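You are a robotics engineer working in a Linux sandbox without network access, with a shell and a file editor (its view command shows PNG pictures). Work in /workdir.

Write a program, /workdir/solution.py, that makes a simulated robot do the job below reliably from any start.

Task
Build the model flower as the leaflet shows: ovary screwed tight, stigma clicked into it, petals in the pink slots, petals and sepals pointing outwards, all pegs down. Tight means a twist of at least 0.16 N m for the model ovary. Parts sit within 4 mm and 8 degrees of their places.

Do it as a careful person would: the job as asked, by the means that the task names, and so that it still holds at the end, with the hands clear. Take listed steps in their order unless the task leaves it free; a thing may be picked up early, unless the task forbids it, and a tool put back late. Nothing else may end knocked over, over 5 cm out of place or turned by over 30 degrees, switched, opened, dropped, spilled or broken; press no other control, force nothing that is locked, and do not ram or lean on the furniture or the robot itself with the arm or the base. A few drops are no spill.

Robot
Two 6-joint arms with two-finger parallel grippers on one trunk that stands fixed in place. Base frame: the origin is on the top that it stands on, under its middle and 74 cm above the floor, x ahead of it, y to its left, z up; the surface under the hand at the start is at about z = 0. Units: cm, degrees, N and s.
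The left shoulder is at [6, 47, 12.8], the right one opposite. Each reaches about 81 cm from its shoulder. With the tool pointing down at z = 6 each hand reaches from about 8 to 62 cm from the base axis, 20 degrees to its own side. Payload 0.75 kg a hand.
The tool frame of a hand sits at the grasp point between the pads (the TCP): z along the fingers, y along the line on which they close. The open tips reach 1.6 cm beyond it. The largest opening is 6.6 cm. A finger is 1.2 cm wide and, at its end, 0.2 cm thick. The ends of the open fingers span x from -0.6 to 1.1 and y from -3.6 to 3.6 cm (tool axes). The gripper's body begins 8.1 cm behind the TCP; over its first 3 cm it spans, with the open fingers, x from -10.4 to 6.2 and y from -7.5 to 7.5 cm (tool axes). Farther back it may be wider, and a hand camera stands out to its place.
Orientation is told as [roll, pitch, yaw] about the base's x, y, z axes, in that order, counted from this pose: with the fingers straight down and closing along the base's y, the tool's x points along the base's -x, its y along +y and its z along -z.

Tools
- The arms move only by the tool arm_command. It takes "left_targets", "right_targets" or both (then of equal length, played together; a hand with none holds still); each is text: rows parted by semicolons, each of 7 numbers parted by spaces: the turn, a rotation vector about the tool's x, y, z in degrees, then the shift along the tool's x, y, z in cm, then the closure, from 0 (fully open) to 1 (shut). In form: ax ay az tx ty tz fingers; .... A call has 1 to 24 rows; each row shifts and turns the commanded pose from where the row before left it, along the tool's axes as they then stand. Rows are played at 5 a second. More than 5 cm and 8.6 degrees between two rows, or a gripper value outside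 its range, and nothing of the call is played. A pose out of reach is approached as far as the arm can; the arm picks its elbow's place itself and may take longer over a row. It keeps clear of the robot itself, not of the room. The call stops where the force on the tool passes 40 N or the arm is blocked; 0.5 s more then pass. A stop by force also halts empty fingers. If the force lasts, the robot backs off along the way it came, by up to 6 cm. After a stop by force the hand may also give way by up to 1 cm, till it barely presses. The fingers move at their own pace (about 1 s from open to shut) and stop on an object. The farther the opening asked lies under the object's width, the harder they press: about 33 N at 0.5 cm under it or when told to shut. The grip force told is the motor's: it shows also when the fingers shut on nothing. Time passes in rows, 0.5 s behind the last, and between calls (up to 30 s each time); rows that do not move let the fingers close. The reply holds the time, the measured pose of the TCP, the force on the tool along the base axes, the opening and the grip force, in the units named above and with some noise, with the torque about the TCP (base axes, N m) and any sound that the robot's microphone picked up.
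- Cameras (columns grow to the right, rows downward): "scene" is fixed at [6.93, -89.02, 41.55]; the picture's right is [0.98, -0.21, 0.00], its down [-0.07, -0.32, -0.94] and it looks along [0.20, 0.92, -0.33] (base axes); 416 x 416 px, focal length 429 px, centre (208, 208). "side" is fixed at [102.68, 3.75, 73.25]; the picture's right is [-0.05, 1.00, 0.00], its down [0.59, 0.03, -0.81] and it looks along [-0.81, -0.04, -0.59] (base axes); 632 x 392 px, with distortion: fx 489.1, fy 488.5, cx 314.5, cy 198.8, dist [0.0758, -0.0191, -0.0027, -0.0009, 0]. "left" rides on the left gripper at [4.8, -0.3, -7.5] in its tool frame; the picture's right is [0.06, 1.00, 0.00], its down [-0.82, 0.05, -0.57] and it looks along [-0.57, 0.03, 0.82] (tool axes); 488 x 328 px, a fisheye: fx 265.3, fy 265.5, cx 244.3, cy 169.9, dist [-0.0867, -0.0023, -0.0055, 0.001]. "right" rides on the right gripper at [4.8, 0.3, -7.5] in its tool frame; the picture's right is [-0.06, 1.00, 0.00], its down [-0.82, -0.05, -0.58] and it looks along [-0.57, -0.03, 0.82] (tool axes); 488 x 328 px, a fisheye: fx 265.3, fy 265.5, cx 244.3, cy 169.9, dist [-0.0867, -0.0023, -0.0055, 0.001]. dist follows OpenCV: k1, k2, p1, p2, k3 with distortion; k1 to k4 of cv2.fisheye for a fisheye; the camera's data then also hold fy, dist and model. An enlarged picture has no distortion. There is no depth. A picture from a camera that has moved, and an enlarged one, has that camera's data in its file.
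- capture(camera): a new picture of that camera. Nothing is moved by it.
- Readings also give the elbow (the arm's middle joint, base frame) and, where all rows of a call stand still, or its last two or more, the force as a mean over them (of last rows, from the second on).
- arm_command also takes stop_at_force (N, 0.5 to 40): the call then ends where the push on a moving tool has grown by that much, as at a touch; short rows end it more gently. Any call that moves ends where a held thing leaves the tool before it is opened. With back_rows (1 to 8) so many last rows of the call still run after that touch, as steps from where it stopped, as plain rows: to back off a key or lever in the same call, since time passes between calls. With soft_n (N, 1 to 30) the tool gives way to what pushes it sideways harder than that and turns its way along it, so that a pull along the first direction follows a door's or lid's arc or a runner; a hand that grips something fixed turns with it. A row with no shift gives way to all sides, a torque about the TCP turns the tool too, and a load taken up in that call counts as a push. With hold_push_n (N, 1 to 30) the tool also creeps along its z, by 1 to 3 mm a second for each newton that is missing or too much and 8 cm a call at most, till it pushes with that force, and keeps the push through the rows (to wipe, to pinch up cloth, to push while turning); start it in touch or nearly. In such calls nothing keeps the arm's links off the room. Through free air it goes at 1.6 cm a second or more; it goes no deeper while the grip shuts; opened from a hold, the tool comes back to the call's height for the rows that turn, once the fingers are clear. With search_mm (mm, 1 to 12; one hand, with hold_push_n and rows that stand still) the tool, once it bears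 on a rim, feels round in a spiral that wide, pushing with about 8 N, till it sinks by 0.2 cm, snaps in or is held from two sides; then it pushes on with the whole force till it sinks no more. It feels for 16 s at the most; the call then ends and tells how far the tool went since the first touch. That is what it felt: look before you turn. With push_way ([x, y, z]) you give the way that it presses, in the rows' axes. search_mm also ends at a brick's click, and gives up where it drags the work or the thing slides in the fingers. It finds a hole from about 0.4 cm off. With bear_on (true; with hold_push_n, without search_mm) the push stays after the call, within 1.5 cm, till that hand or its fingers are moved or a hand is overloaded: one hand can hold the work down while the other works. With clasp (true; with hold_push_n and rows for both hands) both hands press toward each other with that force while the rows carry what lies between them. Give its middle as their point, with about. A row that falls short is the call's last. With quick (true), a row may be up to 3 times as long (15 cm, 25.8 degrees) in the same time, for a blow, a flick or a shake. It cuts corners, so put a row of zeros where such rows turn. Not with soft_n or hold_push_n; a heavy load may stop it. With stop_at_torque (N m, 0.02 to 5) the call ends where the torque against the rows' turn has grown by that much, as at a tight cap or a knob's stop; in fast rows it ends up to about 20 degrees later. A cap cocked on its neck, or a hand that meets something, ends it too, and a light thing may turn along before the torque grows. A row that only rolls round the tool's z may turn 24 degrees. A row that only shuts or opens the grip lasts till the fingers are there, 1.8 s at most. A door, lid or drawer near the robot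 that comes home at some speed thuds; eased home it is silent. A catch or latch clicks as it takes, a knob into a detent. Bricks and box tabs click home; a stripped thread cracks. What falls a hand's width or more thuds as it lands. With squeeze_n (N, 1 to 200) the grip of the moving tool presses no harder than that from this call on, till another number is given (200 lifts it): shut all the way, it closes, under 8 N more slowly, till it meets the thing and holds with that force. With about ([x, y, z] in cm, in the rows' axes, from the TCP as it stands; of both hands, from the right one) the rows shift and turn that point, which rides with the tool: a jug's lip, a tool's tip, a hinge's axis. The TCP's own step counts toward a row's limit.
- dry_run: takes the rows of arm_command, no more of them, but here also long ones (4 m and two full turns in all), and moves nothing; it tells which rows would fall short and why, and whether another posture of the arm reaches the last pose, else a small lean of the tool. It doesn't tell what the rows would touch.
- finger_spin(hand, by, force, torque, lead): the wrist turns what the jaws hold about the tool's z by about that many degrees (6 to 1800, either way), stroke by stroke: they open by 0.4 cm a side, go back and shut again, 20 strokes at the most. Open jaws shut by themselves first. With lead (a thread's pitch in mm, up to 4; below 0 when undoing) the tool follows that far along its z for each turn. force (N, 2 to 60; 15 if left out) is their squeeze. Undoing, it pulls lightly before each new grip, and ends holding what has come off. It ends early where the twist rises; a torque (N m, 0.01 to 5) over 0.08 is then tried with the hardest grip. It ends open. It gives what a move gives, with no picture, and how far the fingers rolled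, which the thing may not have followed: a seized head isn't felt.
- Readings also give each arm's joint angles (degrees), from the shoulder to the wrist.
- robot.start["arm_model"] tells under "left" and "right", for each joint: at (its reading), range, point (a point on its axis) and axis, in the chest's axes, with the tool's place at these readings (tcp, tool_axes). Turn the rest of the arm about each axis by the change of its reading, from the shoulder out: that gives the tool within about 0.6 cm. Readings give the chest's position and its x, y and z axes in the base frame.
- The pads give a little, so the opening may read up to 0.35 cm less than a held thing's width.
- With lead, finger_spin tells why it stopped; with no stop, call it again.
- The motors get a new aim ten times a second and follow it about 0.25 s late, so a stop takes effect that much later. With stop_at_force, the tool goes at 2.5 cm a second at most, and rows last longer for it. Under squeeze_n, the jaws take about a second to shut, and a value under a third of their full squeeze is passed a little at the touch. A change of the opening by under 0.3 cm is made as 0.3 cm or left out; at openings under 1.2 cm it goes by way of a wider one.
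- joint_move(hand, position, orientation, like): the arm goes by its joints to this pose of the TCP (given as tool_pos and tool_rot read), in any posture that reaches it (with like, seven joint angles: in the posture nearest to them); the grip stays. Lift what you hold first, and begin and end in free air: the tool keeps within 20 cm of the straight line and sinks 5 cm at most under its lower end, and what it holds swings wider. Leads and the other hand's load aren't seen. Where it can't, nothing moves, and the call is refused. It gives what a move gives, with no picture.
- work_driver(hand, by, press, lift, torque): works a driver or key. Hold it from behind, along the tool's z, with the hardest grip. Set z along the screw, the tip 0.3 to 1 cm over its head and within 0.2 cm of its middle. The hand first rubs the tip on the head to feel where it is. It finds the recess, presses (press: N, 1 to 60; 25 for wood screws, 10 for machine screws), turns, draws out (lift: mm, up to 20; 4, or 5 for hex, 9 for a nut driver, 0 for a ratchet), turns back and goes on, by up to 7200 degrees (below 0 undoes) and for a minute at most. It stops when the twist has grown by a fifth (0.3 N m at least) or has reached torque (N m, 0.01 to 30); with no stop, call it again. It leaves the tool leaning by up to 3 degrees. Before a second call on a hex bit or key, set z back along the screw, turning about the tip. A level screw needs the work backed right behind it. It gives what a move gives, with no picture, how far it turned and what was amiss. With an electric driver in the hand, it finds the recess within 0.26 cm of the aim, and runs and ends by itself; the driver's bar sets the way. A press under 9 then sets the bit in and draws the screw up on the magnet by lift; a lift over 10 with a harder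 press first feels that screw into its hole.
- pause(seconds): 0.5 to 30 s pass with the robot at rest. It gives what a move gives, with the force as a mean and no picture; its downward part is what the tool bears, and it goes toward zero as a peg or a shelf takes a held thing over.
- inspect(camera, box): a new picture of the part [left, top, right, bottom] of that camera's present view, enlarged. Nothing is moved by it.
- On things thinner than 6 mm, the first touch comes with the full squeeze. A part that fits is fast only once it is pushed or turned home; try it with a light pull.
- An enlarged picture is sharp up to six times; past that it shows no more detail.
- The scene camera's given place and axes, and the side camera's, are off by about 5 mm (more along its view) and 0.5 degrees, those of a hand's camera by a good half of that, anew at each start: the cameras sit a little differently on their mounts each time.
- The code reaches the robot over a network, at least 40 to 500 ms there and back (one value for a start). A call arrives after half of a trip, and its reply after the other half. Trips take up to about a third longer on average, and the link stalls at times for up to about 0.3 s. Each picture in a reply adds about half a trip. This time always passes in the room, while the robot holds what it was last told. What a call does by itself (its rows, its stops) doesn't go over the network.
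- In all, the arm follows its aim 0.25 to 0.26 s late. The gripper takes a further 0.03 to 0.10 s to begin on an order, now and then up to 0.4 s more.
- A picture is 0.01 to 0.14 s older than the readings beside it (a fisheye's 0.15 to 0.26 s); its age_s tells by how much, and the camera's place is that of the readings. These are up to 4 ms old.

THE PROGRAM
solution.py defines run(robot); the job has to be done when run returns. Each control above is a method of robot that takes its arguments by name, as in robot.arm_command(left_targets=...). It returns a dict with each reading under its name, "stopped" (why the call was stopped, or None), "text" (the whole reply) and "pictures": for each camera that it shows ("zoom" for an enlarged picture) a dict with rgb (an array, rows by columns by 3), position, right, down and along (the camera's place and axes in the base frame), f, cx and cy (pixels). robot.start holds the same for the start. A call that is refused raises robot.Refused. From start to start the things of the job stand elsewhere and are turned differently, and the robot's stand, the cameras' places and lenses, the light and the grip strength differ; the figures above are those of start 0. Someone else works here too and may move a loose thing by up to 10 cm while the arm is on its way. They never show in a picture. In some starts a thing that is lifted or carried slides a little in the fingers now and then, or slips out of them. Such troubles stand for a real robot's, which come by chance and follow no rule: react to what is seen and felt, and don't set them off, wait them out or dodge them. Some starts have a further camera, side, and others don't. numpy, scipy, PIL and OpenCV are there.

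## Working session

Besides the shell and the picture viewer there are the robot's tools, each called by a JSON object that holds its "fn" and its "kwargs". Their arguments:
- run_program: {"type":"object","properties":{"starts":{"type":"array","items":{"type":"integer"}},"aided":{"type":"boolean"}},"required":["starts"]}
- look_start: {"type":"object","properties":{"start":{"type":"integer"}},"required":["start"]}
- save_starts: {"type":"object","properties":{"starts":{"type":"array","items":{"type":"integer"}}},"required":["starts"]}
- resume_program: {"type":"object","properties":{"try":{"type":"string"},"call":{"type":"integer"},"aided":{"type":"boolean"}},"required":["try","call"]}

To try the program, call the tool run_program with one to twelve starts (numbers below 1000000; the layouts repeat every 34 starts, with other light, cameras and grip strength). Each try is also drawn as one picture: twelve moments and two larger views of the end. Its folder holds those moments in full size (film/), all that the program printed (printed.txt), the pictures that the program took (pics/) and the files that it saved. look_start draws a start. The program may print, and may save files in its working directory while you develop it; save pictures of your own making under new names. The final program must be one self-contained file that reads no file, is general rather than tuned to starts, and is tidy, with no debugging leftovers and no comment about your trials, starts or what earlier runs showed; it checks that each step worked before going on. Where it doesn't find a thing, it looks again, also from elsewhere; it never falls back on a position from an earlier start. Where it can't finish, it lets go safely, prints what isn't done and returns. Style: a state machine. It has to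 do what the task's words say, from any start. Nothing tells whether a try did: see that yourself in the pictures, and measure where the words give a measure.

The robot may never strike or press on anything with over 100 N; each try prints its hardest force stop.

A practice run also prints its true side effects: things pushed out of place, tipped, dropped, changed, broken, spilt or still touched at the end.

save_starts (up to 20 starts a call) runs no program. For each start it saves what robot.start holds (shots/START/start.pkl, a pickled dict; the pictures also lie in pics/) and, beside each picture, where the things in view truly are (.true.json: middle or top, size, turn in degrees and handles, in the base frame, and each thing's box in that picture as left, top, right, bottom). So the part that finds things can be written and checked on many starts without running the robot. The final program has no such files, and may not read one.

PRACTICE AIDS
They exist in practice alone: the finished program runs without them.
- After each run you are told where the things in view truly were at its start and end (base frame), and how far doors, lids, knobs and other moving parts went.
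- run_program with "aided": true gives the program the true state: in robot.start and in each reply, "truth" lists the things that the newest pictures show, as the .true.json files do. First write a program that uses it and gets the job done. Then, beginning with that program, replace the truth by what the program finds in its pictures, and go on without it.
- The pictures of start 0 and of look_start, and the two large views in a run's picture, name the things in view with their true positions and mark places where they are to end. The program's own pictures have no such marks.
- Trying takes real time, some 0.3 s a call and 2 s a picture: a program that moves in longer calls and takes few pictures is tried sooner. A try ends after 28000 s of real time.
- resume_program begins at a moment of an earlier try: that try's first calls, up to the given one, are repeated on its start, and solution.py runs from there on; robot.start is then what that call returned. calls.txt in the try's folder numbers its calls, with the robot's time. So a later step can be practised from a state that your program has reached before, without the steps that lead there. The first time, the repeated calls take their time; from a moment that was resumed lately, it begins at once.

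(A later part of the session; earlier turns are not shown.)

{"fn": "run_program", "kwargs": {"starts": [3829,3864,3901,3936,3971,4006,4041,4076,4112,4147,4179,4193]}}

```text
start 3829: the program ran to its end; ended at 684 s after 495 calls; force stops 0; side effects: none; picture: runs/048_start3829/film.png
truly, at the start (base frame, cm): flower model stand middle [23.5, -0.5, 6.3], turned 100.0 degrees; model petal middle [24.8, 40.5, 1.4], turned -179.0 degrees; model sepal middle [34.5, -19.5, 2.0], turned -159.0 degrees; model stamen middle [41.5, -21.5, 4.8], turned -90.0 degrees; model petal middle [24.7, 29.4, 2.8], turned -93.0 degrees; model sepal middle [25.6, -18.7, 1.9], turned 158.0 degrees; model stamen middle [41.5, -26.5, 4.8], turned -90.0 degrees; model petal middle [24.2, 20.8, 2.8], turned -93.0 degrees; model sepal middle [26.1, -31.5, 2.0], turned -90.0 degrees; model stamen middle [41.5, -31.5, 4.8], turned -90.0 degrees; model petal middle [36.2, 37.4, 2.8], turned -93.0 degrees; model sepal middle [15.2, -32.0, 0.9], turned -70.0 degrees; model stamen middle [41.5, -36.5, 4.8], turned -90.0 degrees; model petal middle [35.7, 28.8, 2.8], turned -93.0 degrees; model sepal middle [22.8, -44.0, 2.0], turned 34.0 degrees; model stamen middle [41.5, -41.5, 4.8], turned -90.0 degrees
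truly, at the end (base frame, cm): flower model stand middle [23.5, -0.5, 6.3], turned 100.0 degrees; model petal middle [22.3, -9.4, 12.2], turned 172.0 degrees; model sepal middle [31.7, 0.9, 11.4], turned -80.0 degrees; model stamen middle [20.6, 1.0, 14.2], turned 19.0 degrees; model petal middle [31.5, -4.5, 12.2], turned -116.0 degrees; model sepal middle [17.7, -6.4, 11.4], turned 136.0 degrees; model stamen middle [21.2, -2.9, 14.2], turned 107.0 degrees; model petal middle [19.4, 7.4, 12.2], turned 28.0 degrees; model sepal middle [24.7, 7.7, 11.4], turned -8.0 degrees; model stamen middle [24.0, 2.7, 14.2], turned 35.0 degrees; model petal middle [14.7, -2.0, 12.2], turned 100.0 degrees; model sepal middle [16.1, 3.2, 11.4], turned 64.0 degrees; model stamen middle [26.8, 0.1, 14.2], turned 99.0 degrees; model petal middle [29.8, 5.9, 12.2], turned -44.0 degrees; model sepal middle [27.4, -7.9, 11.4], turned -152.0 degrees; model stamen middle [25.1, -3.5, 14.2], turned -168.0 degrees
the flower is built

start 3864: the program ran to its end; ended at 869 s after 527 calls; force stops 0; side effects: none; picture: runs/048_start3864/film.png
truly, at the start (base frame, cm): flower model stand middle [28.3, 4.2, 6.3], turned 11.0 degrees; model petal middle [24.2, 37.7, 2.8], turned -91.0 degrees; model sepal middle [23.0, -16.1, 2.0], turned -92.0 degrees; model stamen middle [38.4, -16.5, 4.8], turned -92.0 degrees; model petal middle [24.1, 29.1, 2.8], turned -91.0 degrees; model sepal middle [22.9, -21.1, 2.0], turned -92.0 degrees; model stamen middle [38.3, -21.5, 4.8], turned -92.0 degrees; model petal middle [24.0, 20.5, 2.8], turned -91.0 degrees; model sepal middle [9.3, -30.3, 0.9], turned 101.0 degrees; model stamen middle [38.2, -26.5, 4.8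], turned -92.0 degrees; model petal middle [36.2, 41.2, 1.4], turned -141.0 degrees; model sepal middle [12.7, -22.2, 0.9], turned -104.0 degrees; model stamen middle [38.0, -31.5, 4.8], turned -92.0 degrees; model petal middle [35.1, 29.0, 2.8], turned -91.0 degrees; model sepal middle [21.3, -38.9, 1.9], turned 40.0 degrees; model stamen middle [37.9, -36.5, 4.8], turned -92.0 degrees
truly, at the end (base frame, cm): flower model stand middle [28.3, 4.2, 6.3], turned 11.0 degrees; model petal middle [36.1, 8.6, 12.2], turned -61.0 degrees; model sepal middle [31.8, 11.7, 11.4], turned -25.0 degrees; model stamen middle [25.5, 2.6, 14.2], turned 58.0 degrees; model petal middle [24.6, -3.9, 12.2], turned 155.0 degrees; model sepal middle [21.1, 0.1, 11.4], turned 119.0 degrees; model stamen middle [29.0, 1.0, 14.2], turned 85.0 degrees; model petal middle [26.6, 13.0, 12.2], turned 11.0 degrees; model sepal middle [22.2, 9.8, 11.4], turned 47.0 degrees; model stamen middle [31.6, 3.8, 14.2], turned -145.0 degrees; model petal middle [19.5, 5.3, 12.2], turned 83.0 degrees; model sepal middle [36.6, 3.2, 11.4], turned -97.0 degrees; model stamen middle [25.9, 6.4, 14.2], turned 150.0 degrees; model petal middle [34.9, -1.9, 12.2], turned -133.0 degrees; model sepal middle [30.0, -3.9, 11.4], turned -169.0 degrees; model stamen middle [29.7, 7.2, 14.2], turned 93.0 degrees
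the flower is built

start 3901: the program ran to its end; ended at 773 s after 538 calls; force stops 0; side effects: none; picture: runs/048_start3901/film.png
truly, at the start (base frame, cm): flower model stand middle [33.4, 4.9, 6.3], turned -1.0 degrees; model petal middle [24.6, 40.1, 2.8], turned -83.0 degrees; model sepal middle [26.7, -17.8, 2.0], turned -85.0 degrees; model stamen middle [42.0, -16.5, 4.8], turned -85.0 degrees; model petal middle [25.7, 31.5, 2.8], turned -83.0 degrees; model sepal middle [36.7, -13.9, 1.8], turned 152.0 degrees; model stamen middle [42.4, -21.5, 4.8], turned -85.0 degrees; model petal middle [28.1, 20.7, 1.4], turned -28.0 degrees; model sepal middle [20.1, -26.0, 1.6], turned -49.0 degrees; model stamen middle [42.8, -26.5, 4.8], turned -85.0 degrees; model petal middle [35.5, 41.4, 2.8], turned -83.0 degrees; model sepal middle [11.9, -26.2, 0.9], turned -113.0 degrees; model stamen middle [43.2, -31.5, 4.8], turned -85.0 degrees; model petal middle [36.6, 32.9, 2.8], turned -83.0 degrees; model sepal middle [28.3, -37.7, 2.0], turned -85.0 degrees; model stamen middle [43.7, -36.5, 4.8], turned -85.0 degrees
truly, at the end (base frame, cm): flower model stand middle [33.4, 4.9, 6.3], turned -1.0 degrees; model petal middle [42.0, 7.5, 12.2], turned -73.0 degrees; model sepal middle [33.2, -3.4, 11.4], turned 179.0 degrees; model stamen middle [35.5, 7.5, 14.2], turned 14.0 degrees; model petal middle [33.6, 13.8, 12.2], turned -1.0 degrees; model sepal middle [25.5, 2.5, 11.4], turned 107.0 degrees; model stamen middle [33.4, 1.6, 14.2], turned 157.0 degrees; model petal middle [28.0, -2.2, 12.2], turned 143.0 degrees; model sepal middle [41.3, 2.1, 11.4], turned -109.0 degrees; model stamen middle [36.5, 3.8, 14.2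], turned -162.0 degrees; model petal middle [38.5, -2.5, 12.2], turned -145.0 degrees; model sepal middle [38.5, 11.5, 11.4], turned -37.0 degrees; model stamen middle [30.2, 3.9, 14.2], turned -158.0 degrees; model petal middle [25.0, 7.9, 12.2], turned 71.0 degrees; model sepal middle [28.7, 11.7, 11.4], turned 35.0 degrees; model stamen middle [31.6, 7.6, 14.2], turned 141.0 degrees
the flower is built

start 3936: the program ran to its end; ended at 894 s after 516 calls; force stops 0; side effects: none; picture: runs/048_start3936/film.png
truly, at the start (base frame, cm): flower model stand middle [25.4, 1.9, 6.3], turned -29.0 degrees; model petal middle [24.3, 40.5, 2.8], turned -93.0 degrees; model sepal middle [22.3, -14.1, 2.0], turned -89.0 degrees; model stamen middle [37.7, -13.9, 4.8], turned -89.0 degrees; model petal middle [23.8, 31.9, 2.8], turned -93.0 degrees; model sepal middle [22.3, -19.1, 2.0], turned -89.0 degrees; model stamen middle [37.7, -18.9, 4.8], turned -89.0 degrees; model petal middle [23.4, 23.3, 2.8], turned -93.0 degrees; model sepal middle [10.6, -34.0, 0.9], turned -164.0 degrees; model stamen middle [37.8, -23.9, 4.8], turned -89.0 degrees; model petal middle [37.9, 43.3, 1.4], turned -131.0 degrees; model sepal middle [22.5, -29.1, 2.0], turned -89.0 degrees; model stamen middle [37.9, -28.9, 4.8], turned -89.0 degrees; model petal middle [34.8, 31.3, 2.8], turned -93.0 degrees; model sepal middle [21.4, -39.3, 1.5], turned -19.0 degrees; model stamen middle [37.9, -33.9, 4.8], turned -89.0 degrees
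truly, at the end (base frame, cm): flower model stand middle [25.4, 1.9, 6.3], turned -29.0 degrees; model petal middle [19.3, 8.4, 12.2], turned 43.0 degrees; model sepal middle [24.4, 10.1, 11.4], turned 7.0 degrees; model stamen middle [23.8, -1.0, 14.2], turned 92.0 degrees; model petal middle [17.4, -1.9, 12.2], turned 115.0 degrees; model sepal middle [17.3, 3.5, 11.4], turned 79.0 degrees; model stamen middle [25.0, 5.2, 14.2], turned 158.0 degrees; model petal middle [34.2, 0.2, 12.2], turned -101.0 degrees; model sepal middle [32.9, 5.4, 11.4], turned -65.0 degrees; model stamen middle [27.7, -0.5, 14.2], turned 89.0 degrees; model petal middle [29.7, 9.8, 12.2], turned -29.0 degrees; model sepal middle [31.1, -4.1, 11.4], turned -137.0 degrees; model stamen middle [22.2, 2.5, 14.2], turned -160.0 degrees; model petal middle [26.6, -6.9, 12.2], turned -173.0 degrees; model sepal middle [21.4, -5.3, 11.4], turned 151.0 degrees; model stamen middle [28.4, 3.3, 14.2], turned 83.0 degrees
the flower is built

start 3971: the program ran to its end; ended at 933 s after 542 calls; force stops 0; side effects: none; picture: runs/048_start3971/film.png
truly, at the start (base frame, cm): flower model stand middle [36.3, -1.4, 6.3], turned 169.0 degrees; model petal middle [26.6, 37.4, 2.8], turned -91.0 degrees; model sepal middle [26.6, -20.9, 2.0], turned -87.0 degrees; model stamen middle [42.0, -20.3, 4.8], turned -87.0 degrees; model petal middle [26.4, 28.8, 2.8], turned -91.0 degrees; model sepal middle [26.8, -25.9, 2.0], turned -87.0 degrees; model stamen middle [42.2, -25.3, 4.8], turned -87.0 degrees; model petal middle [26.2, 20.3, 2.8], turned -91.0 degrees; model sepal middle [27.0, -30.9, 2.0], turned -87.0 degrees; model stamen middle [42.4, -30.2,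 4.8], turned -87.0 degrees; model petal middle [45.3, 40.9, 0.5], turned -154.0 degrees; model sepal middle [10.9, -28.3, 0.9], turned -63.0 degrees; model stamen middle [42.6, -35.2, 4.8], turned -87.0 degrees; model petal middle [37.4, 28.6, 2.8], turned -91.0 degrees; model sepal middle [27.2, -44.1, 1.8], turned 52.0 degrees; model stamen middle [42.9, -40.2, 4.8], turned -87.0 degrees
truly, at the end (base frame, cm): flower model stand middle [36.4, -1.6, 6.3], turned 166.0 degrees; model petal middle [27.5, -2.2, 12.2], turned 94.0 degrees; model sepal middle [29.4, 2.8, 11.4], turned 58.0 degrees; model stamen middle [33.6, 0.1, 14.2], turned 106.0 degrees; model petal middle [44.0, -6.3, 12.2], turned -122.0 degrees; model sepal middle [38.5, 6.4, 11.4], turned -14.0 degrees; model stamen middle [37.7, -4.7, 14.2], turned -127.0 degrees; model petal middle [43.3, 4.1, 12.2], turned -50.0 degrees; model sepal middle [30.1, -6.9, 11.4], turned 130.0 degrees; model stamen middle [39.7, -1.4, 14.2], turned 110.0 degrees; model petal middle [33.1, 6.7, 12.2], turned 22.0 degrees; model sepal middle [44.7, -1.1, 11.4], turned -86.0 degrees; model stamen middle [37.3, 1.6, 14.2], turned -132.0 degrees; model petal middle [34.2, -10.3, 12.2], turned 166.0 degrees; model sepal middle [39.5, -9.3, 11.4], turned -158.0 degrees; model stamen middle [33.9, -3.7, 14.2], turned 133.0 degrees
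the flower is built

start 4006: the program ran to its end; ended at 884 s after 536 calls; force stops 0; side effects: none; picture: runs/048_start4006/film.png
truly, at the start (base frame, cm): flower model stand middle [30.3, 0.2, 6.3], turned 104.0 degrees; model petal middle [23.3, 37.6, 2.8], turned -89.0 degrees; model sepal middle [32.5, -14.4, 1.2], turned -90.0 degrees; model stamen middle [43.8, -22.8, 4.8], turned -97.0 degrees; model petal middle [23.5, 29.0, 2.8], turned -89.0 degrees; model sepal middle [25.5, -17.9, 1.9], turned -73.0 degrees; model stamen middle [43.2, -27.8, 4.8], turned -97.0 degrees; model petal middle [23.8, 20.4, 2.8], turned -89.0 degrees; model sepal middle [27.3, -31.0, 2.0], turned -97.0 degrees; model stamen middle [42.6, -32.8, 4.8], turned -97.0 degrees; model petal middle [38.7, 40.8, 1.4], turned -157.0 degrees; model sepal middle [12.4, -26.7, 0.9], turned 47.0 degrees; model stamen middle [42.1, -37.7, 4.8], turned -97.0 degrees; model petal middle [39.8, 25.7, 1.4], turned 116.0 degrees; model sepal middle [35.2, -43.7, 1.9], turned 1.0 degrees; model stamen middle [41.5, -42.7, 4.8], turned -97.0 degrees
truly, at the end (base frame, cm): flower model stand middle [30.3, 0.2, 6.3], turned 104.0 degrees; model petal middle [21.6, -2.0, 12.2], turned 104.0 degrees; model sepal middle [30.8, 8.4, 11.4], turned -4.0 degrees; model stamen middle [32.0, -2.6, 14.2], turned -34.0 degrees; model petal middle [36.0, 7.0, 12.2], turned -40.0 degrees; model sepal middle [22.6, 3.3, 11.4], turned 68.0 degrees; model stamen middle [33.5, 1.0, 14.2], turned 8.0 degrees; model petal middle [25.5, 7.7, 12.2], turned 32.0 degrees; model sepal middle [24.9, -6.2, 11.4], turned 140.0 degrees; model stamen middle [28.2, -2.4, 14.2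], turned 179.0 degrees; model petal middle [38.6, -3.1, 12.2], turned -112.0 degrees; model sepal middle [38.3, 2.2, 11.4], turned -76.0 degrees; model stamen middle [27.2, 1.4, 14.2], turned 33.0 degrees; model petal middle [29.7, -8.7, 12.2], turned 176.0 degrees; model sepal middle [34.7, -6.8, 11.4], turned -148.0 degrees; model stamen middle [30.5, 3.5, 14.2], turned -174.0 degrees
the flower is built

start 4041: the program ran to its end; ended at 708 s after 508 calls; force stops 0; side effects: none; picture: runs/048_start4041/film.png
truly, at the start (base frame, cm): flower model stand middle [31.8, -2.9, 6.3], turned 26.0 degrees; model petal middle [21.8, 36.8, 1.4], turned -129.0 degrees; model sepal middle [36.2, -19.4, 2.0], turned -160.0 degrees; model stamen middle [43.7, -21.8, 4.8], turned -92.0 degrees; model petal middle [27.6, 26.0, 2.8], turned -89.0 degrees; model sepal middle [28.1, -26.2, 2.0], turned -92.0 degrees; model stamen middle [43.5, -26.8, 4.8], turned -92.0 degrees; model petal middle [27.8, 17.4, 2.8], turned -89.0 degrees; model sepal middle [27.9, -31.2, 2.0], turned -92.0 degrees; model stamen middle [43.3, -31.8, 4.8], turned -92.0 degrees; model petal middle [38.4, 34.8, 2.8], turned -89.0 degrees; model sepal middle [11.8, -30.5, 0.9], turned -133.0 degrees; model stamen middle [43.1, -36.8, 4.8], turned -92.0 degrees; model petal middle [38.6, 26.2, 2.8], turned -89.0 degrees; model sepal middle [27.5, -41.2, 2.0], turned -92.0 degrees; model stamen middle [42.9, -41.8, 4.8], turned -92.0 degrees
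truly, at the end (base frame, cm): flower model stand middle [31.8, -2.9, 6.3], turned 26.0 degrees; model petal middle [22.9, -4.1, 12.2], turned 98.0 degrees; model sepal middle [25.8, -8.6, 11.4], turned 134.0 degrees; model stamen middle [32.4, 0.3, 14.2], turned 135.0 degrees; model petal middle [27.9, 5.1, 12.2], turned 26.0 degrees; model sepal middle [24.5, 1.0, 11.4], turned 62.0 degrees; model stamen middle [35.0, -2.5, 14.2], turned 140.0 degrees; model petal middle [38.2, 3.3, 12.2], turned -46.0 degrees; model sepal middle [40.0, -1.8, 11.4], turned -82.0 degrees; model stamen middle [29.4, -5.2, 14.2], turned 71.0 degrees; model petal middle [39.6, -7.2, 12.2], turned -118.0 degrees; model sepal middle [33.3, 5.2, 11.4], turned -10.0 degrees; model stamen middle [28.9, -1.3, 14.2], turned -151.0 degrees; model petal middle [30.2, -11.7, 12.2], turned 170.0 degrees; model sepal middle [35.4, -10.4, 11.4], turned -154.0 degrees; model stamen middle [33.2, -5.9, 14.2], turned 173.0 degrees
the flower is built

start 4076: the program ran to its end; ended at 885 s after 530 calls; force stops 0; side effects: none; picture: runs/048_start4076/film.png
truly, at the start (base frame, cm): flower model stand middle [30.0, 0.2, 6.3], turned -62.0 degrees; model petal middle [26.7, 41.9, 1.4], turned 129.0 degrees; model sepal middle [26.3, -21.3, 2.0], turned -85.0 degrees; model stamen middle [41.6, -19.8, 4.8], turned -85.0 degrees; model petal middle [26.7, 30.0, 2.8], turned -94.0 degrees; model sepal middle [26.8, -26.2, 2.0], turned -85.0 degrees; model stamen middle [42.1, -24.8, 4.8], turned -85.0 degrees; model petal middle [26.1, 21.4, 2.8], turned -94.0 degrees; model sepal middle [27.2, -31.2, 2.0], turned -85.0 degrees; model stamen middle [42.6, -29.8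, 4.8], turned -85.0 degrees; model petal middle [38.4, 37.7, 2.8], turned -94.0 degrees; model sepal middle [27.7, -36.2, 2.0], turned -85.0 degrees; model stamen middle [43.0, -34.7, 4.8], turned -85.0 degrees; model petal middle [37.7, 29.2, 2.8], turned -94.0 degrees; model sepal middle [28.2, -41.2, 2.0], turned -85.0 degrees; model stamen middle [43.5, -39.7, 4.8], turned -85.0 degrees
truly, at the end (base frame, cm): flower model stand middle [30.0, 0.3, 6.3], turned -63.0 degrees; model petal middle [26.0, -7.7, 12.2], turned 153.0 degrees; model sepal middle [38.2, -0.9, 11.4], turned -99.0 degrees; model stamen middle [27.7, 2.7, 14.2], turned -84.0 degrees; model petal middle [38.0, 4.4, 12.2], turned -63.0 degrees; model sepal middle [31.4, -7.9, 11.4], turned -171.0 degrees; model stamen middle [30.5, -2.9, 14.2], turned -180.0 degrees; model petal middle [36.3, -6.0, 12.2], turned -135.0 degrees; model sepal middle [33.7, 7.7, 11.4], turned -27.0 degrees; model stamen middle [31.5, 3.3, 14.2], turned -171.0 degrees; model petal middle [21.2, 1.7, 12.2], turned 81.0 degrees; model sepal middle [24.1, 6.2, 11.4], turned 45.0 degrees; model stamen middle [33.3, -0.2, 14.2], turned 162.0 degrees; model petal middle [28.5, 9.1, 12.2], turned 9.0 degrees; model sepal middle [22.6, -3.5, 11.4], turned 117.0 degrees; model stamen middle [27.1, -1.2, 14.2], turned 107.0 degrees
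the flower is built

start 4112: the program ran to its end; ended at 726 s after 517 calls; force stops 0; side effects: none; picture: runs/048_start4112/film.png
truly, at the start (base frame, cm): flower model stand middle [34.6, -7.4, 6.3], turned -168.0 degrees; model petal middle [24.5, 28.3, 2.8], turned -72.0 degrees; model sepal middle [22.1, -24.5, 1.9], turned -64.0 degrees; model stamen middle [41.5, -26.5, 4.8], turned -90.0 degrees; model petal middle [27.1, 20.1, 2.8], turned -72.0 degrees; model sepal middle [26.1, -31.5, 2.0], turned -90.0 degrees; model stamen middle [41.5, -31.5, 4.8], turned -90.0 degrees; model petal middle [29.7, 12.0, 2.8], turned -72.0 degrees; model sepal middle [13.0, -33.2, 0.9], turned 128.0 degrees; model stamen middle [41.5, -36.5, 4.8], turned -90.0 degrees; model petal middle [38.2, 35.5, 1.4], turned -179.0 degrees; model sepal middle [26.1, -41.5, 2.0], turned -90.0 degrees; model stamen middle [41.5, -41.5, 4.8], turned -90.0 degrees; model petal middle [37.6, 23.5, 2.8], turned -72.0 degrees; model sepal middle [26.1, -46.5, 2.0], turned -90.0 degrees; model stamen middle [41.5, -46.5, 4.8], turned -90.0 degrees
truly, at the end (base frame, cm): flower model stand middle [34.6, -7.4, 6.3], turned -168.0 degrees; model petal middle [36.5, -16.1, 12.2], turned -168.0 degrees; model sepal middle [31.2, -15.0, 11.4], turned 156.0 degrees; model stamen middle [33.2, -10.4, 14.2], turned -100.0 degrees; model petal middle [38.2, 0.8, 12.2], turned -24.0 degrees; model sepal middle [41.8, -3.3, 11.4], turned -60.0 degrees; model stamen middle [31.3, -7.0, 14.2], turned 99.0 degrees; model petal middle [26.9, -11.9, 12.2], turned 120.0 degrees; model sepal middle [32.9, 0.7, 11.4], turned 12.0 degrees; model stamen middle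 [33.9, -4.2, 14.2], turned 102.0 degrees; model petal middle [43.5, -8.3, 12.2], turned -96.0 degrees; model sepal middle [40.8, -13.0, 11.4], turned -132.0 degrees; model stamen middle [37.0, -9.6, 14.2], turned -13.0 degrees; model petal middle [28.0, -1.4, 12.2], turned 48.0 degrees; model sepal middle [26.4, -6.5, 11.4], turned 84.0 degrees; model stamen middle [37.5, -5.8, 14.2], turned -103.0 degrees
the flower is built

start 4147: the program ran to its end; ended at 200 s after 131 calls; force stops 0; side effects: none; picture: runs/048_start4147/film.png
truly, at the start (base frame, cm): flower model stand middle [33.8, 6.9, 6.3], turned -47.0 degrees; model petal middle [23.9, 48.2, 0.5], turned 81.0 degrees; model sepal middle [26.3, -13.6, 2.0], turned -88.0 degrees; model stamen middle [41.7, -13.2, 4.8], turned -88.0 degrees; model petal middle [27.4, 33.5, 2.8], turned -90.0 degrees; model sepal middle [26.4, -18.6, 2.0], turned -88.0 degrees; model stamen middle [41.8, -18.2, 4.8], turned -88.0 degrees; model petal middle [27.4, 24.9, 2.8], turned -90.0 degrees; model sepal middle [26.6, -23.6, 2.0], turned -88.0 degrees; model stamen middle [42.0, -23.2, 4.8], turned -88.0 degrees; model petal middle [38.4, 42.1, 2.8], turned -90.0 degrees; model sepal middle [15.8, -23.8, 0.9], turned -170.0 degrees; model stamen middle [42.1, -28.2, 4.8], turned -88.0 degrees; model petal middle [38.4, 33.5, 2.8], turned -90.0 degrees; model sepal middle [27.3, -35.6, 2.0], turned -5.0 degrees; model stamen middle [42.3, -33.2, 4.8], turned -88.0 degrees
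truly, at the end (base frame, cm): flower model stand middle [33.8, 6.9, 6.3], turned -47.0 degrees; model petal middle [23.9, 48.2, 0.5], turned 81.0 degrees; model sepal middle [26.3, -13.6, 2.0], turned -88.0 degrees; model stamen middle [41.7, -13.2, 4.8], turned -88.0 degrees; model petal middle [27.4, 33.5, 2.8], turned -90.0 degrees; model sepal middle [26.4, -18.6, 2.0], turned -88.0 degrees; model stamen middle [41.8, -18.2, 4.8], turned -88.0 degrees; model petal middle [27.4, 24.9, 2.8], turned -90.0 degrees; model sepal middle [26.6, -23.6, 2.0], turned -88.0 degrees; model stamen middle [42.0, -23.2, 4.8], turned -88.0 degrees; model petal middle [38.4, 42.1, 2.8], turned -90.0 degrees; model sepal middle [15.8, -23.8, 0.9], turned -170.0 degrees; model stamen middle [42.1, -28.2, 4.8], turned -88.0 degrees; model petal middle [38.4, 33.5, 2.8], turned -90.0 degrees; model sepal middle [27.3, -35.6, 2.0], turned -5.0 degrees; model stamen middle [42.3, -33.2, 4.8], turned -88.0 degrees
interrupted: Stopped('out of reach')
interrupted: Stopped('out of reach')
interrupted: Stopped('out of reach')
interrupted: Stopped('out of reach')
interrupted: Stopped('out of reach')
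interrupted: Stopped('out of reach')
interrupted: Stopped('out of reach')
interrupted: Stopped('out of reach')
interrupted: Stopped('out of reach')
interrupted: Stopped('out of reach')
interrupted: Stopped('out of reach')
interrupted: Stopped('out of reach')
interrupted: Stopped('out of reach')
interrupted: Stopped('out of reach')
interrupted: Stopped('out of reach')
interrupted: Stopped('out of reach')
interrupted: Stopped('out of reach')
interrupted: Stopped('out of reach')
interrupted: Stopped('out of reach')
interrupted: Stopped('out of reach')
interrupted: Stopped('out of reach')
interrupted: Stopped('out of reach')
interrupted: Stopped('out of reach')
interrupted: Stopped('out of reach')
interrupted: Stopped('out of reach')
interrupted: Stopped('out of reach')
interrupted: Stopped('out of reach')
interrupted: Stopped('out of reach')
interrupted: Stopped('out of reach')
interrupted: Stopped('out of reach')
interrupted: Stopped('out of reach')
not done: 1 ovary not fitted, 5 sepal not fitted, 5 petal not fitted, 1 stigma not fitted, 5 stamen not fitted, ovary not tight, stigma not clicked in

start 4179: the program ran to its end; ended at 827 s after 559 calls; force stops 0; side effects: none; picture: runs/048_start4179/film.png
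truly, at the start (base frame, cm): flower model stand middle [32.3, -1.9, 6.3], turned -6.0 degrees; model petal middle [26.6, 34.0, 2.8], turned -85.0 degrees; model sepal middle [26.6, -20.7, 2.0], turned -91.0 degrees; model stamen middle [42.1, -20.9, 4.8], turned -91.0 degrees; model petal middle [27.4, 25.5, 2.8], turned -85.0 degrees; model sepal middle [26.6, -25.7, 2.0], turned -91.0 degrees; model stamen middle [42.0, -25.9, 4.8], turned -91.0 degrees; model petal middle [28.1, 16.9, 2.8], turned -85.0 degrees; model sepal middle [9.2, -26.5, 0.9], turned 88.0 degrees; model stamen middle [41.9, -30.9, 4.8], turned -91.0 degrees; model petal middle [37.6, 35.0, 2.8], turned -85.0 degrees; model sepal middle [12.8, -33.6, 0.9], turned 77.0 degrees; model stamen middle [41.8, -35.9, 4.8], turned -91.0 degrees; model petal middle [38.3, 26.4, 2.8], turned -85.0 degrees; model sepal middle [26.4, -40.7, 2.0], turned -91.0 degrees; model stamen middle [41.8, -40.9, 4.8], turned -91.0 degrees
truly, at the end (base frame, cm): flower model stand middle [32.4, -1.6, 6.3], turned -11.0 degrees; model petal middle [24.5, 2.6, 12.2], turned 61.0 degrees; model sepal middle [24.1, -2.7, 11.4], turned 97.0 degrees; model stamen middle [35.3, -3.2, 14.2], turned -90.0 degrees; model petal middle [34.0, 7.2, 12.2], turned -11.0 degrees; model sepal middle [28.8, 5.9, 11.4], turned 25.0 degrees; model stamen middle [34.7, 0.7, 14.2], turned 27.0 degrees; model petal middle [36.1, -9.7, 12.2], turned -155.0 degrees; model sepal middle [38.4, 4.1, 11.4], turned -47.0 degrees; model stamen middle [29.1, -2.0, 14.2], turned 170.0 degrees; model petal middle [41.2, -0.5, 12.2], turned -83.0 degrees; model sepal middle [30.8, -9.8, 11.4], turned 169.0 degrees; model stamen middle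 [31.7, -4.9, 14.2], turned 78.0 degrees; model petal middle [25.9, -7.8, 12.2], turned 133.0 degrees; model sepal middle [39.6, -5.6, 11.4], turned -119.0 degrees; model stamen middle [31.0, 1.4, 14.2], turned 128.0 degrees
the flower is built

start 4193: the program ran to its end; ended at 866 s after 513 calls; force stops 0; side effects: none; picture: runs/048_start4193/film.png
truly, at the start (base frame, cm): flower model stand middle [29.1, 2.2, 6.3], turned 9.0 degrees; model petal middle [24.5, 42.5, 2.8], turned -99.0 degrees; model sepal middle [21.1, -16.5, 2.0], turned -90.0 degrees; model stamen middle [36.5, -16.5, 4.8], turned -90.0 degrees; model petal middle [23.1, 34.1, 2.8], turned -99.0 degrees; model sepal middle [21.1, -21.5, 2.0], turned -90.0 degrees; model stamen middle [36.5, -21.5, 4.8], turned -90.0 degrees; model petal middle [21.7, 25.6, 2.8], turned -99.0 degrees; model sepal middle [8.2, -26.1, 0.9], turned -154.0 degrees; model stamen middle [36.5, -26.5, 4.8], turned -90.0 degrees; model petal middle [35.3, 40.8, 2.8], turned -99.0 degrees; model sepal middle [21.1, -31.5, 2.0], turned -90.0 degrees; model stamen middle [36.5, -31.5, 4.8], turned -90.0 degrees; model petal middle [33.9, 32.3, 2.8], turned -99.0 degrees; model sepal middle [21.1, -36.5, 2.0], turned -90.0 degrees; model stamen middle [36.5, -36.5, 4.8], turned -90.0 degrees
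truly, at the end (base frame, cm): flower model stand middle [29.1, 2.2, 6.3], turned 9.0 degrees; model petal middle [27.6, 11.0, 12.2], turned 9.0 degrees; model sepal middle [32.8, 9.6, 11.4], turned -27.0 degrees; model stamen middle [26.2, 0.7, 14.2], turned 41.0 degrees; model petal middle [20.3, 3.5, 12.2], turned 81.0 degrees; model sepal middle [23.1, 7.9, 11.4], turned 46.0 degrees; model stamen middle [29.6, -1.1, 14.2], turned 130.0 degrees; model petal middle [35.5, -4.1, 12.2], turned -135.0 degrees; model sepal middle [37.3, 1.0, 11.4], turned -99.0 degrees; model stamen middle [30.6, 5.1, 14.2], turned 76.0 degrees; model petal middle [25.1, -5.8, 12.2], turned 153.0 degrees; model sepal middle [21.7, -1.6, 11.4], turned 117.0 degrees; model stamen middle [32.4, 1.7, 14.2], turned 141.0 degrees; model petal middle [37.0, 6.3, 12.2], turned -63.0 degrees; model sepal middle [30.5, -6.0, 11.4], turned -171.0 degrees; model stamen middle [26.7, 4.5, 14.2], turned 151.0 degrees
the flower is built
```

View /workdir/runs/048_start4147/film.png

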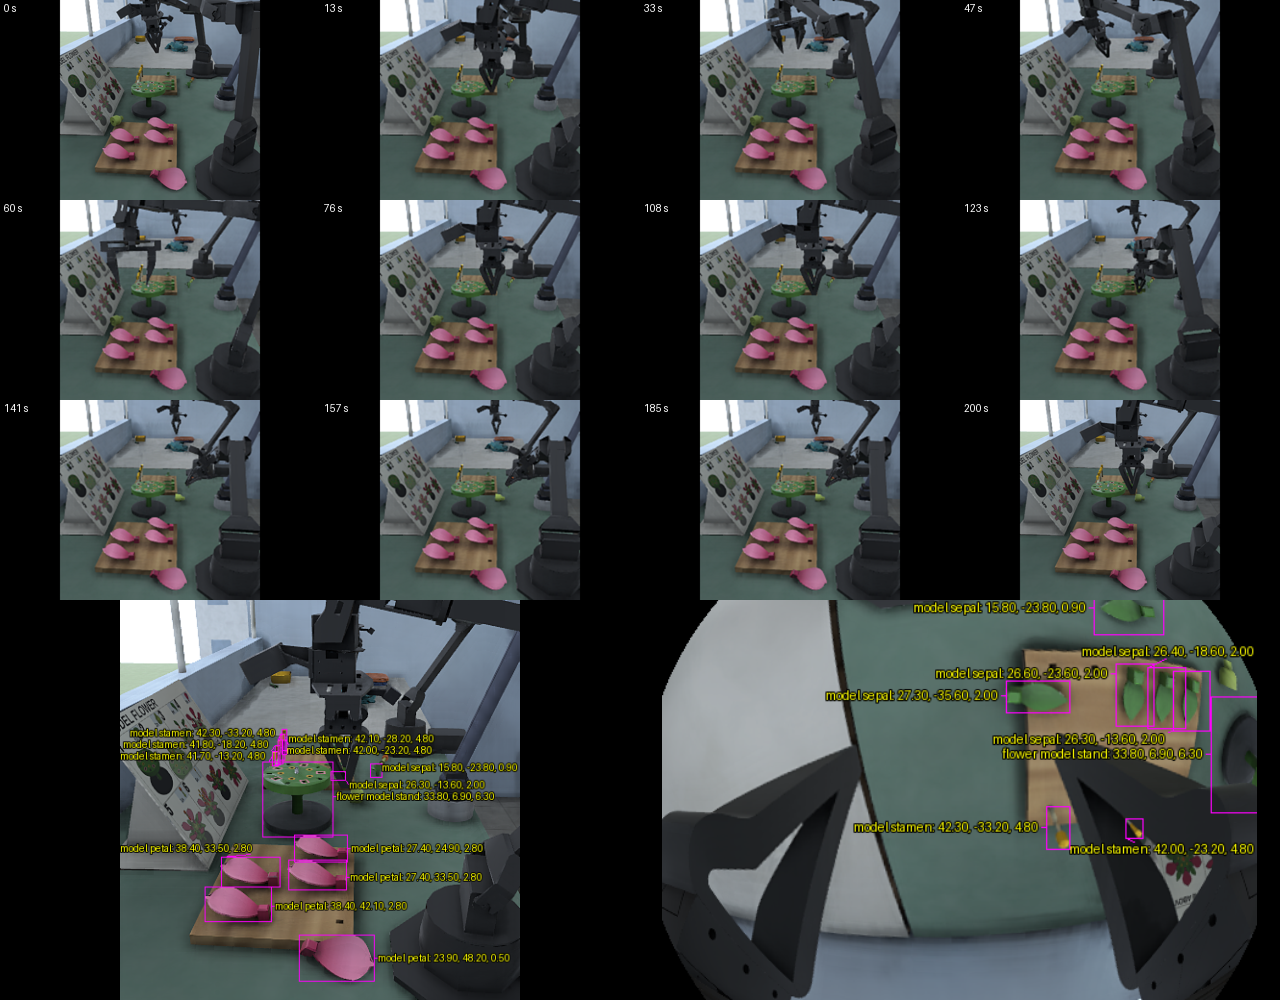

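```bash
cd /workdir && cut -c1-200 runs/048_start4147/calls.txt | head -140; ls runs/048_start4147/pics | wc -l
```

```text
1 1.1 s joint_move
2 3.2 s arm_command
3 4.2 s joint_move
4 6.6 s arm_command
5 6.9 s capture
6 7.7 s inspect
7 9.8 s arm_command
8 10.1 s inspect
9 12.8 s arm_command
10 13.1 s inspect
11 16.0 s arm_command
12 16.3 s inspect
13 19.6 s arm_command
14 19.9 s inspect
15 23.3 s arm_command
16 23.6 s inspect
17 26.5 s arm_command
18 26.7 s inspect
19 30.4 s arm_command
20 33.0 s arm_command
21 33.2 s inspect
22 36.3 s arm_command
23 36.6 s inspect
24 40.0 s arm_command
25 40.2 s inspect
26 43.8 s arm_command
27 44.0 s inspect
28 47.5 s arm_command
29 47.8 s inspect
30 51.2 s arm_command
31 51.4 s inspect
32 55.0 s arm_command
33 55.2 s capture
34 57.4 s arm_command
35 57.7 s capture
36 60.5 s arm_command
37 60.8 s capture
38 63.0 s arm_command
39 63.4 s capture
40 66.1 s arm_command
41 66.5 s capture
42 75.6 s arm_command
43 77.9 s arm_command
44 78.2 s capture
45 80.4 s arm_command
46 80.6 s capture
47 83.3 s arm_command
48 83.6 s capture
49 85.8 s arm_command
50 86.0 s capture
51 88.9 s arm_command
52 89.2 s capture
53 108.1 s arm_command
54 111.1 s arm_command
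55 111.4 s inspect
56 112.8 s arm_command
57 114.6 s arm_command
58 116.5 s arm_command
59 117.7 s arm_command
60 119.6 s arm_command
61 119.9 s inspect
62 123.5 s arm_command
63 125.7 s arm_command
64 126.7 s arm_command
65 127.9 s arm_command
66 129.9 s arm_command
67 134.1 s arm_command
68 134.3 s inspect
69 136.3 s arm_command
70 137.3 s arm_command
71 138.3 s arm_command
72 139.3 s arm_command
73 140.4 s arm_command
74 141.4 s arm_command
75 142.4 s arm_command
76 143.4 s arm_command
77 144.3 s arm_command
78 145.3 s arm_command
79 146.3 s arm_command
80 147.2 s arm_command
81 148.2 s arm_command
82 149.2 s arm_command
83 150.3 s arm_command
84 151.2 s arm_command
85 152.2 s arm_command
86 153.3 s arm_command
87 154.3 s arm_command
88 155.3 s arm_command
89 156.3 s arm_command
90 157.3 s arm_command
91 158.2 s arm_command
92 159.2 s arm_command
93 160.2 s arm_command
94 161.2 s arm_command
95 162.1 s arm_command
96 163.1 s arm_command
97 164.2 s arm_command
98 165.2 s arm_command
99 166.3 s arm_command
100 167.3 s arm_command
101 168.3 s arm_command
102 169.6 s arm_command
103 170.5 s arm_command
104 171.6 s arm_command
105 172.6 s arm_command
106 173.6 s arm_command
107 174.6 s arm_command
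108 175.6 s arm_command
109 176.6 s arm_command
110 177.5 s arm_command
111 178.5 s arm_command
112 179.5 s arm_command
113 180.4 s arm_command
114 181.4 s arm_command
115 182.4 s arm_command
116 183.4 s arm_command
117 184.3 s arm_command
118 185.3 s arm_command
119 186.3 s arm_command
120 187.2 s arm_command
121 188.2 s arm_command
122 189.2 s arm_command
123 190.2 s arm_command
124 191.1 s arm_command
125 192.1 s arm_command
126 193.1 s arm_command
127 194.1 s arm_command
128 195.1 s arm_command
129 196.2 s arm_command
130 197.1 s joint_move
131 200.3 s arm_command
62
```

```bash
cd /workdir && wc -l src/* && grep -n "out of reach" src/*.py
```

```text
   157 src/a_geom.py
    93 src/b_shapes.py
    55 src/c_parts.py
   414 src/d_vision.py
   274 src/e_arm.py
   277 src/f_scene.py
   281 src/g_plan.py
   650 src/h_job.py
  2201 total
src/e_arm.py:138:            if self.reply["stopped"] or "out of reach" in self.reply["text"] or self.read[2] < STRAIGHT:
src/e_arm.py:140:                raise Stopped(self.reply["stopped"] or "out of reach")
src/e_arm.py:184:            raise Stopped("out of reach")
src/g_plan.py:131:    raise Stopped("out of reach")
src/h_job.py:60:            raise Stopped("out of reach")
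src/h_job.py:477:            raise Stopped("out of reach")
```

```bash
cd /workdir && cat src/e_arm.py
```

```text
# ---------------------------------------------------------------- the arms

MOUNTS = {"left": twist([4.755, -0.285, -7.52, -28.08, -26.445, 83.65]),
          "right": twist([4.755, 0.285, -7.52, -26.865, -28.53, 90.22])}
WAIST, SHOULDER = np.eye(6, dtype=int)[:2]
STRAIGHT = 14  # the elbow's reading below which rows can't be relied on to bend it again
TOUCH = 12  # an upward force, in N, that is more than the joints' friction


class Stopped(Exception):
    """A move ended before its last row."""


class Arm:
    """One arm, moved by its joints. Poses and angles are the true ones, as far as the calibration knows them."""

    JITTER = np.array([0.09, 0.2, 0.28, 0.13, 0.25, 0.12])  # degrees by which a joint's small move may miss
    STIFFNESS = np.array([3.3, 3.3, 3.6, 1.2, 1.2, 1.0])  # N m a degree

    def __init__(self, robot, hand):
        self.robot, self.hand = robot, hand
        self.side = 1 if hand == "left" else -1
        self.chain = Chain(hand, robot.start)
        self.lens, self.mount, self.gains = robot.start["pictures"][hand], MOUNTS[hand], np.ones(3)
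        self.offsets = np.zeros(6)
        self.lags = {way: np.zeros(6) for way in (-1, 0, 1)}
        self.closure, self.sure, self.heard = 0.0, False, ""
        self.note(robot.start)
        self.aim = self.read
        self.gains = self.view(straightened(self.lens)).gains()

    # What the arm reads

    def note(self, reply):
        turned = Rotation.from_euler("xyz", reply[self.hand + "_tool_rot"], degrees=True).as_matrix()
        self.read = self.chain.inverse(pose(turned @ FINGERS_DOWN, reply[self.hand + "_tool_pos"]))
        angles = np.delete(reply[self.hand + "_joint angles"], 2)
        if self.read is None or np.abs(self.read - angles).max() > 2:
            self.read = angles
        self.opening, self.reply = reply[self.hand + "_gripper_width"], reply
        self.heard += str(reply.get("heard") or "")

    @property
    def joints(self):
        return self.read + self.offsets

    @property
    def tool(self):
        return self.chain.forward(self.joints)

    @property
    def bearing(self):
        """The force with which the hand bears on what is under it."""
        return self.reply[self.hand + "_wrist_force"][2]

    @property
    def torque(self):
        """The twist about the tool's z that the wrist puts out, its own friction included."""
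        return -float(self.tool[:3, 2] @ self.reply[self.hand + "_torque"])

    def solve(self, T):
        """Joint angles for this pose of the tool, or None near a limit, a dead point or the robot's mast."""
        q = self.chain.inverse(T)
        if q is None or q[0] > 93 and self.side * self.chain.links(q)[1][1] < 0:
            return None
        read, (low, high) = q - self.offsets, self.chain.limits.T
        easy = self.bend(q) > 26 and q[2] < 165 and abs(q[3]) < 115 and min(q[4], read[4]) > 14
        return q if easy and (read > low + 3).all() and (read < high - 3).all() else None

    def lifted(self, q, rise):
        """Joint angles that take the hand up from q by so many cm, by turning the shoulder alone."""
        span = np.linalg.norm((self.chain.forward(q)[:3, 3] - self.chain.shoulder)[:2])
        return q - math.degrees(rise / span) * SHOULDER

    def bend(self, q):
        """The elbow's angle at these joint angles: the true one or the one that is read, whichever is less."""
        return 0 if q is None else q[2] - max(0, self.offsets[2])

    def backed(self, distance):
        """Joint angles that draw the hand back along its fingers; near full stretch the shoulder lifts it instead."""
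        q = self.chain.inverse(self.tool @ shift(-distance * EZ))
        return q if self.bend(q) > 24 else self.lifted(self.joints, distance)

    # Pictures

    def view(self, picture):
        return View(picture, self.tool @ self.mount, self.gains, fingers_at(self.tool, self.opening))

    def look(self):
        return self.view(straightened(self.robot.capture(camera=self.hand)["pictures"][self.hand]))

    def zoom(self, points, pad=1.0):
        """An enlarged view that holds these points and a pad of some centimetres round them."""
        local = apply(inv(self.tool @ self.mount), points)
        local[:, 2] = np.maximum(local[:, 2], 1.0)
        px = cv2.fisheye.projectPoints(local[:, None], np.zeros(3), np.zeros(3), lens_matrix(self.lens),
                                       np.array(self.lens["dist"]))[0][:, 0]
        pad = pad * self.lens["f"] / np.linalg.norm(local, axis=1).min()
        rows, columns = self.lens["rgb"].shape[:2]
        frame_low, frame_high = np.array([(columns - rows) / 2 - 20, 0]), np.array([(columns + rows) / 2 + 20, rows])
        low = np.clip(px.min(0) - pad, frame_low, frame_high - 80)
        high = np.clip(px.max(0) + pad, low + 80, frame_high)
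        box = [int(v) for v in (*low, *high)]
        return self.view(self.robot.inspect(camera=self.hand, box=box)["pictures"]["zoom"])

    # Moves

    def aim_for(self, q, ways):
        """The aim at which joints that move in these ways (-1, 0, 1) come to rest at q, against weight and friction."""
        elbow, wrist, _ = self.chain.links(q)
        sag = 0.02 * sum(np.linalg.norm((p - self.chain.shoulder)[:2]) for p in (elbow, wrist))
        friction = np.array([0.28, 0.3 + 0.35 * sag, 0.45, 0.15, 0.15, 0.25])
        learnt = np.array([self.lags[way][k] for k, way in enumerate(ways)])
        return q - self.offsets - np.array([0, sag, 0.5, 0, 0, 0]) + ways * friction - learnt

    def learn(self, q, ways):
        for k, (way, miss) in enumerate(zip(ways, np.clip(self.joints - q, -0.8, 0.8))):
            if way:
                self.lags[way][k] += 0.35 * miss
                self.lags[-way][k] += 0.1 * miss
        self.lags = {way: np.clip(lag, -1.2, 1.2) for way, lag in self.lags.items()}
        self.lags[0] = (self.lags[1] + self.lags[-1]) / 2

    def play(self, aims, **options):
        """Sends joint aims as rows; an aim that is too far for one row takes several."""
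        longest, fine = np.array([4.4, 7.6]) * (3 if options.get("quick") else 1), [self.aim]
        for aim in aims:
            count = int((gap(self.chain.forward(fine[-1]), self.chain.forward(aim)) / longest).max()) + 1
            fine += [*np.linspace(fine[-1], aim, count + 1)[1:]]
        for k in range(0, len(fine) - 1, 24):
            poses = [self.chain.forward(q) for q in fine[k:k + 25]]
            moves = [untwist(inv(a) @ b) for a, b in zip(poses, poses[1:])]
            rows = ";".join(" ".join(f"{v:.5f}" for v in (*move[3:], *move[:3], self.closure)) for move in moves)
            self.note(self.robot.arm_command(**{self.hand + "_targets": rows}, **options))
            self.aim = fine[k + len(moves)]
            if self.reply["stopped"] or "out of reach" in self.reply["text"] or self.read[2] < STRAIGHT:
                self.lose_aim()
                raise Stopped(self.reply["stopped"] or "out of reach")

    def lose_aim(self):
        self.aim, self.sure = self.aim_for(self.joints, np.zeros(6, int)), False

    def regain_aim(self):
        """Sets the commanded pose anew, as stops reset it and rows let it drift, and bends a stretched elbow.

        The hand must be in free air.
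        """
        self.lose_aim()
        if self.aim[2] < 22:
            self.aim = self.lifted(self.aim + (34 - self.aim[2]) * np.array([0, -0.5, 1, 0, -0.5, 0]), 4)
        T = self.chain.forward(self.aim)
        angles = Rotation.from_matrix(T[:3, :3] @ FINGERS_DOWN).as_euler("xyz", degrees=True)
        self.note(self.robot.joint_move(hand=self.hand, position=T[:3, 3].tolist(), orientation=angles.tolist(),
                                        like=np.insert(self.aim, 2, 0).tolist()))
        self.sure = True

    def follow(self, path, pace=9.0, free=True, settle=2, **options):
        """Goes through these joint angles at up to pace cm a row, starting and ending gently."""
        corners = [self.joints, *path]
        fine = np.vstack([np.linspace(a, b, 12, endpoint=False) for a, b in zip(corners, corners[1:])] + [path[-1]])
        poses = [self.chain.forward(q) for q in fine]
        moves = np.array([gap(a, b) for a, b in zip(poses, poses[1:])]) / [1, 2]
        effort = np.cumsum([0, *np.maximum(moves.max(1), np.abs(np.diff(fine, axis=0)).max(1) / 2.2) / pace + 1e-6])
        for count in itertools.count(1):
            steps = np.minimum(1, np.minimum(np.arange(count) + 1, count - np.arange(count) - 0.4) / 2.2)
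            if steps.sum() >= effort[-1]:
                break
        marks = np.cumsum(steps) * effort[-1] / steps.sum()
        ways, last, aims = np.zeros(6, int), self.joints, []
        for q in np.column_stack([np.interp(marks, effort, column) for column in fine.T]):
            moved = np.abs(q - last) > 0.12
            ways, last = np.where(moved, np.sign(q - last), ways).astype(int), np.where(moved, q, last)
            aims.append(self.aim_for(q, ways))
        self.play(aims + aims[-1:] * settle, quick=pace > 3.5, **options)
        if free:
            self.learn(path[-1], ways)

    def line(self, T, pace=3.0, free=True):
        """Moves the tool straight to this pose."""
        path = [self.chain.inverse(blend(self.tool, T, t)) for t in np.linspace(0, 1, 5)[1:]]
        if any(q is None for q in path):
            raise Stopped("out of reach")
        self.follow(path, pace, free)

    def trim(self, T, point, bounds, tries=6):
        """Nudges the fewest joints until a point of the tool is where it would be at T, or the hand touches down.

        bounds holds the errors that may remain: sideways and upward in cm, and in degrees.
        """
        weights = 1 / np.repeat(bounds, (2, 1, 3))
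        for attempt in range(tries + 1):
            if self.bearing > TOUCH:
                self.relax()
                return False
            q = self.joints
            error = self.miss(q, T, point) * weights
            if max(np.linalg.norm(error[:2]), abs(error[2]), np.linalg.norm(error[3:])) < 1:
                return True
            if attempt == tries:
                return False
            J = np.column_stack([error - self.miss(q + 0.01 * e, T, point) * weights for e in np.eye(6)]) / 0.01
            options = []
            for chosen in list(itertools.product((0, 1), repeat=6))[1:]:
                A = J * chosen
                change = np.linalg.lstsq(A, error, rcond=1e-6)[0] * chosen
                options.append((((error - A @ change) ** 2).sum() + ((A * self.JITTER) ** 2).sum(), change))
            change = min(options, key=lambda option: option[0])[1]
            change *= min(1, 5 / np.abs(change).max())
            ways = np.sign(change).astype(int)
            aim = self.aim_for(q + change, ways)
            count = int(np.abs(change).max() / 2) + 1
            self.play([self.aim + (aim - self.aim) * (k + 1) / count for k in range(count)])
            self.learn(q + change, ways)

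    def lower(self, distance, pace=0.5):
        """Moves the hand down by so many cm, or up, by turning the shoulder alone."""
        aim = self.aim.copy()
        aim[1] = self.aim_for(self.lifted(self.joints, -distance), SHOULDER * (1 if distance > 0 else -1))[1]
        self.play([*np.linspace(self.aim, aim, int(abs(aim[1] - self.aim[1]) / pace) + 2)[1:], aim])

    def push(self, newtons):
        """Bears down by that much more, by shifting each joint's aim as far as the joint would give way."""
        rises = [self.chain.forward(self.joints + 0.01 * e)[2, 3] - self.tool[2, 3] for e in np.eye(6)]
        self.play([self.aim - newtons * np.array(rises) / 100 / math.radians(0.01) / self.STIFFNESS] * 2)

    def relax(self):
        """Stops bearing on whatever the hand touches."""
        self.play([*np.linspace(self.aim, self.aim_for(self.joints, np.zeros(6, int)), 4)[1:]], quick=True)

    def miss(self, q, T, point):
        here = self.chain.forward(q)
        return np.concatenate([apply(T, point) - apply(here, point), rotvec(T[:3, :3] @ here[:3, :3].T)])

    def set_opening(self, opening):
        """The fingers go to this opening with the next move."""
        self.closure = float(np.clip(1 - opening / 6.6, 0, 1))

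    def grip(self, opening, **options):
        self.set_opening(opening)
        self.play([self.aim], **options)


def calibrate(arms, sightings):
    """Sets the arms' joint offsets and camera mounts from sightings of the disc.

    A sighting holds an arm, its readings, and the disc's pose in its camera's axes.
    Gives the disc's pose and the misfit of the sightings, which is about 1 if they agree.
    """
    spreads = np.array([1.2, 0.5, 0.5, 3.5, 3.5, 3.5, 0.25, 0.25, 0.25, 0.3, 0.3, 0.3])
    arm, read, seen = sightings[0]
    first = arm.chain.forward(read + arm.offsets) @ arm.mount @ seen

    def disc(x):
        return pose(rot_z(azimuth(first[:3, 0]) + x[2]), [first[0, 3] + x[0], first[1, 3] + x[1], DISC_LEVEL])

    def residuals(x):
        errors = dict(zip(arms, x[3:].reshape(-1, 12)))
        found = [error / spreads for error in errors.values()]
        for arm, read, seen in sightings:
            T = arm.chain.forward(read + errors[arm][:6]) @ MOUNTS[arm.hand] @ twist(errors[arm][6:]) @ seen
            found.append(untwist(inv(disc(x)) @ nearest_spoke(T, disc(x))) / np.repeat((0.05, 0.2), 3))
        return np.concatenate(found)

    result = least_squares(residuals, np.zeros(3 + 12 * len(arms)))
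    for arm, error in zip(arms, result.x[3:].reshape(-1, 12)):
        arm.offsets, arm.mount = error[:6], MOUNTS[arm.hand] @ twist(error[6:])
    return disc(result.x), math.sqrt(2 * result.cost / (6 * len(sightings)))


def nearest_spoke(T, like):
    """The disc looks the same every fifth of a turn; this is the one of its poses that is nearest to another."""
    return min((T @ spoke for spoke in SPOKES), key=lambda option: gap(option, like)[1])
```

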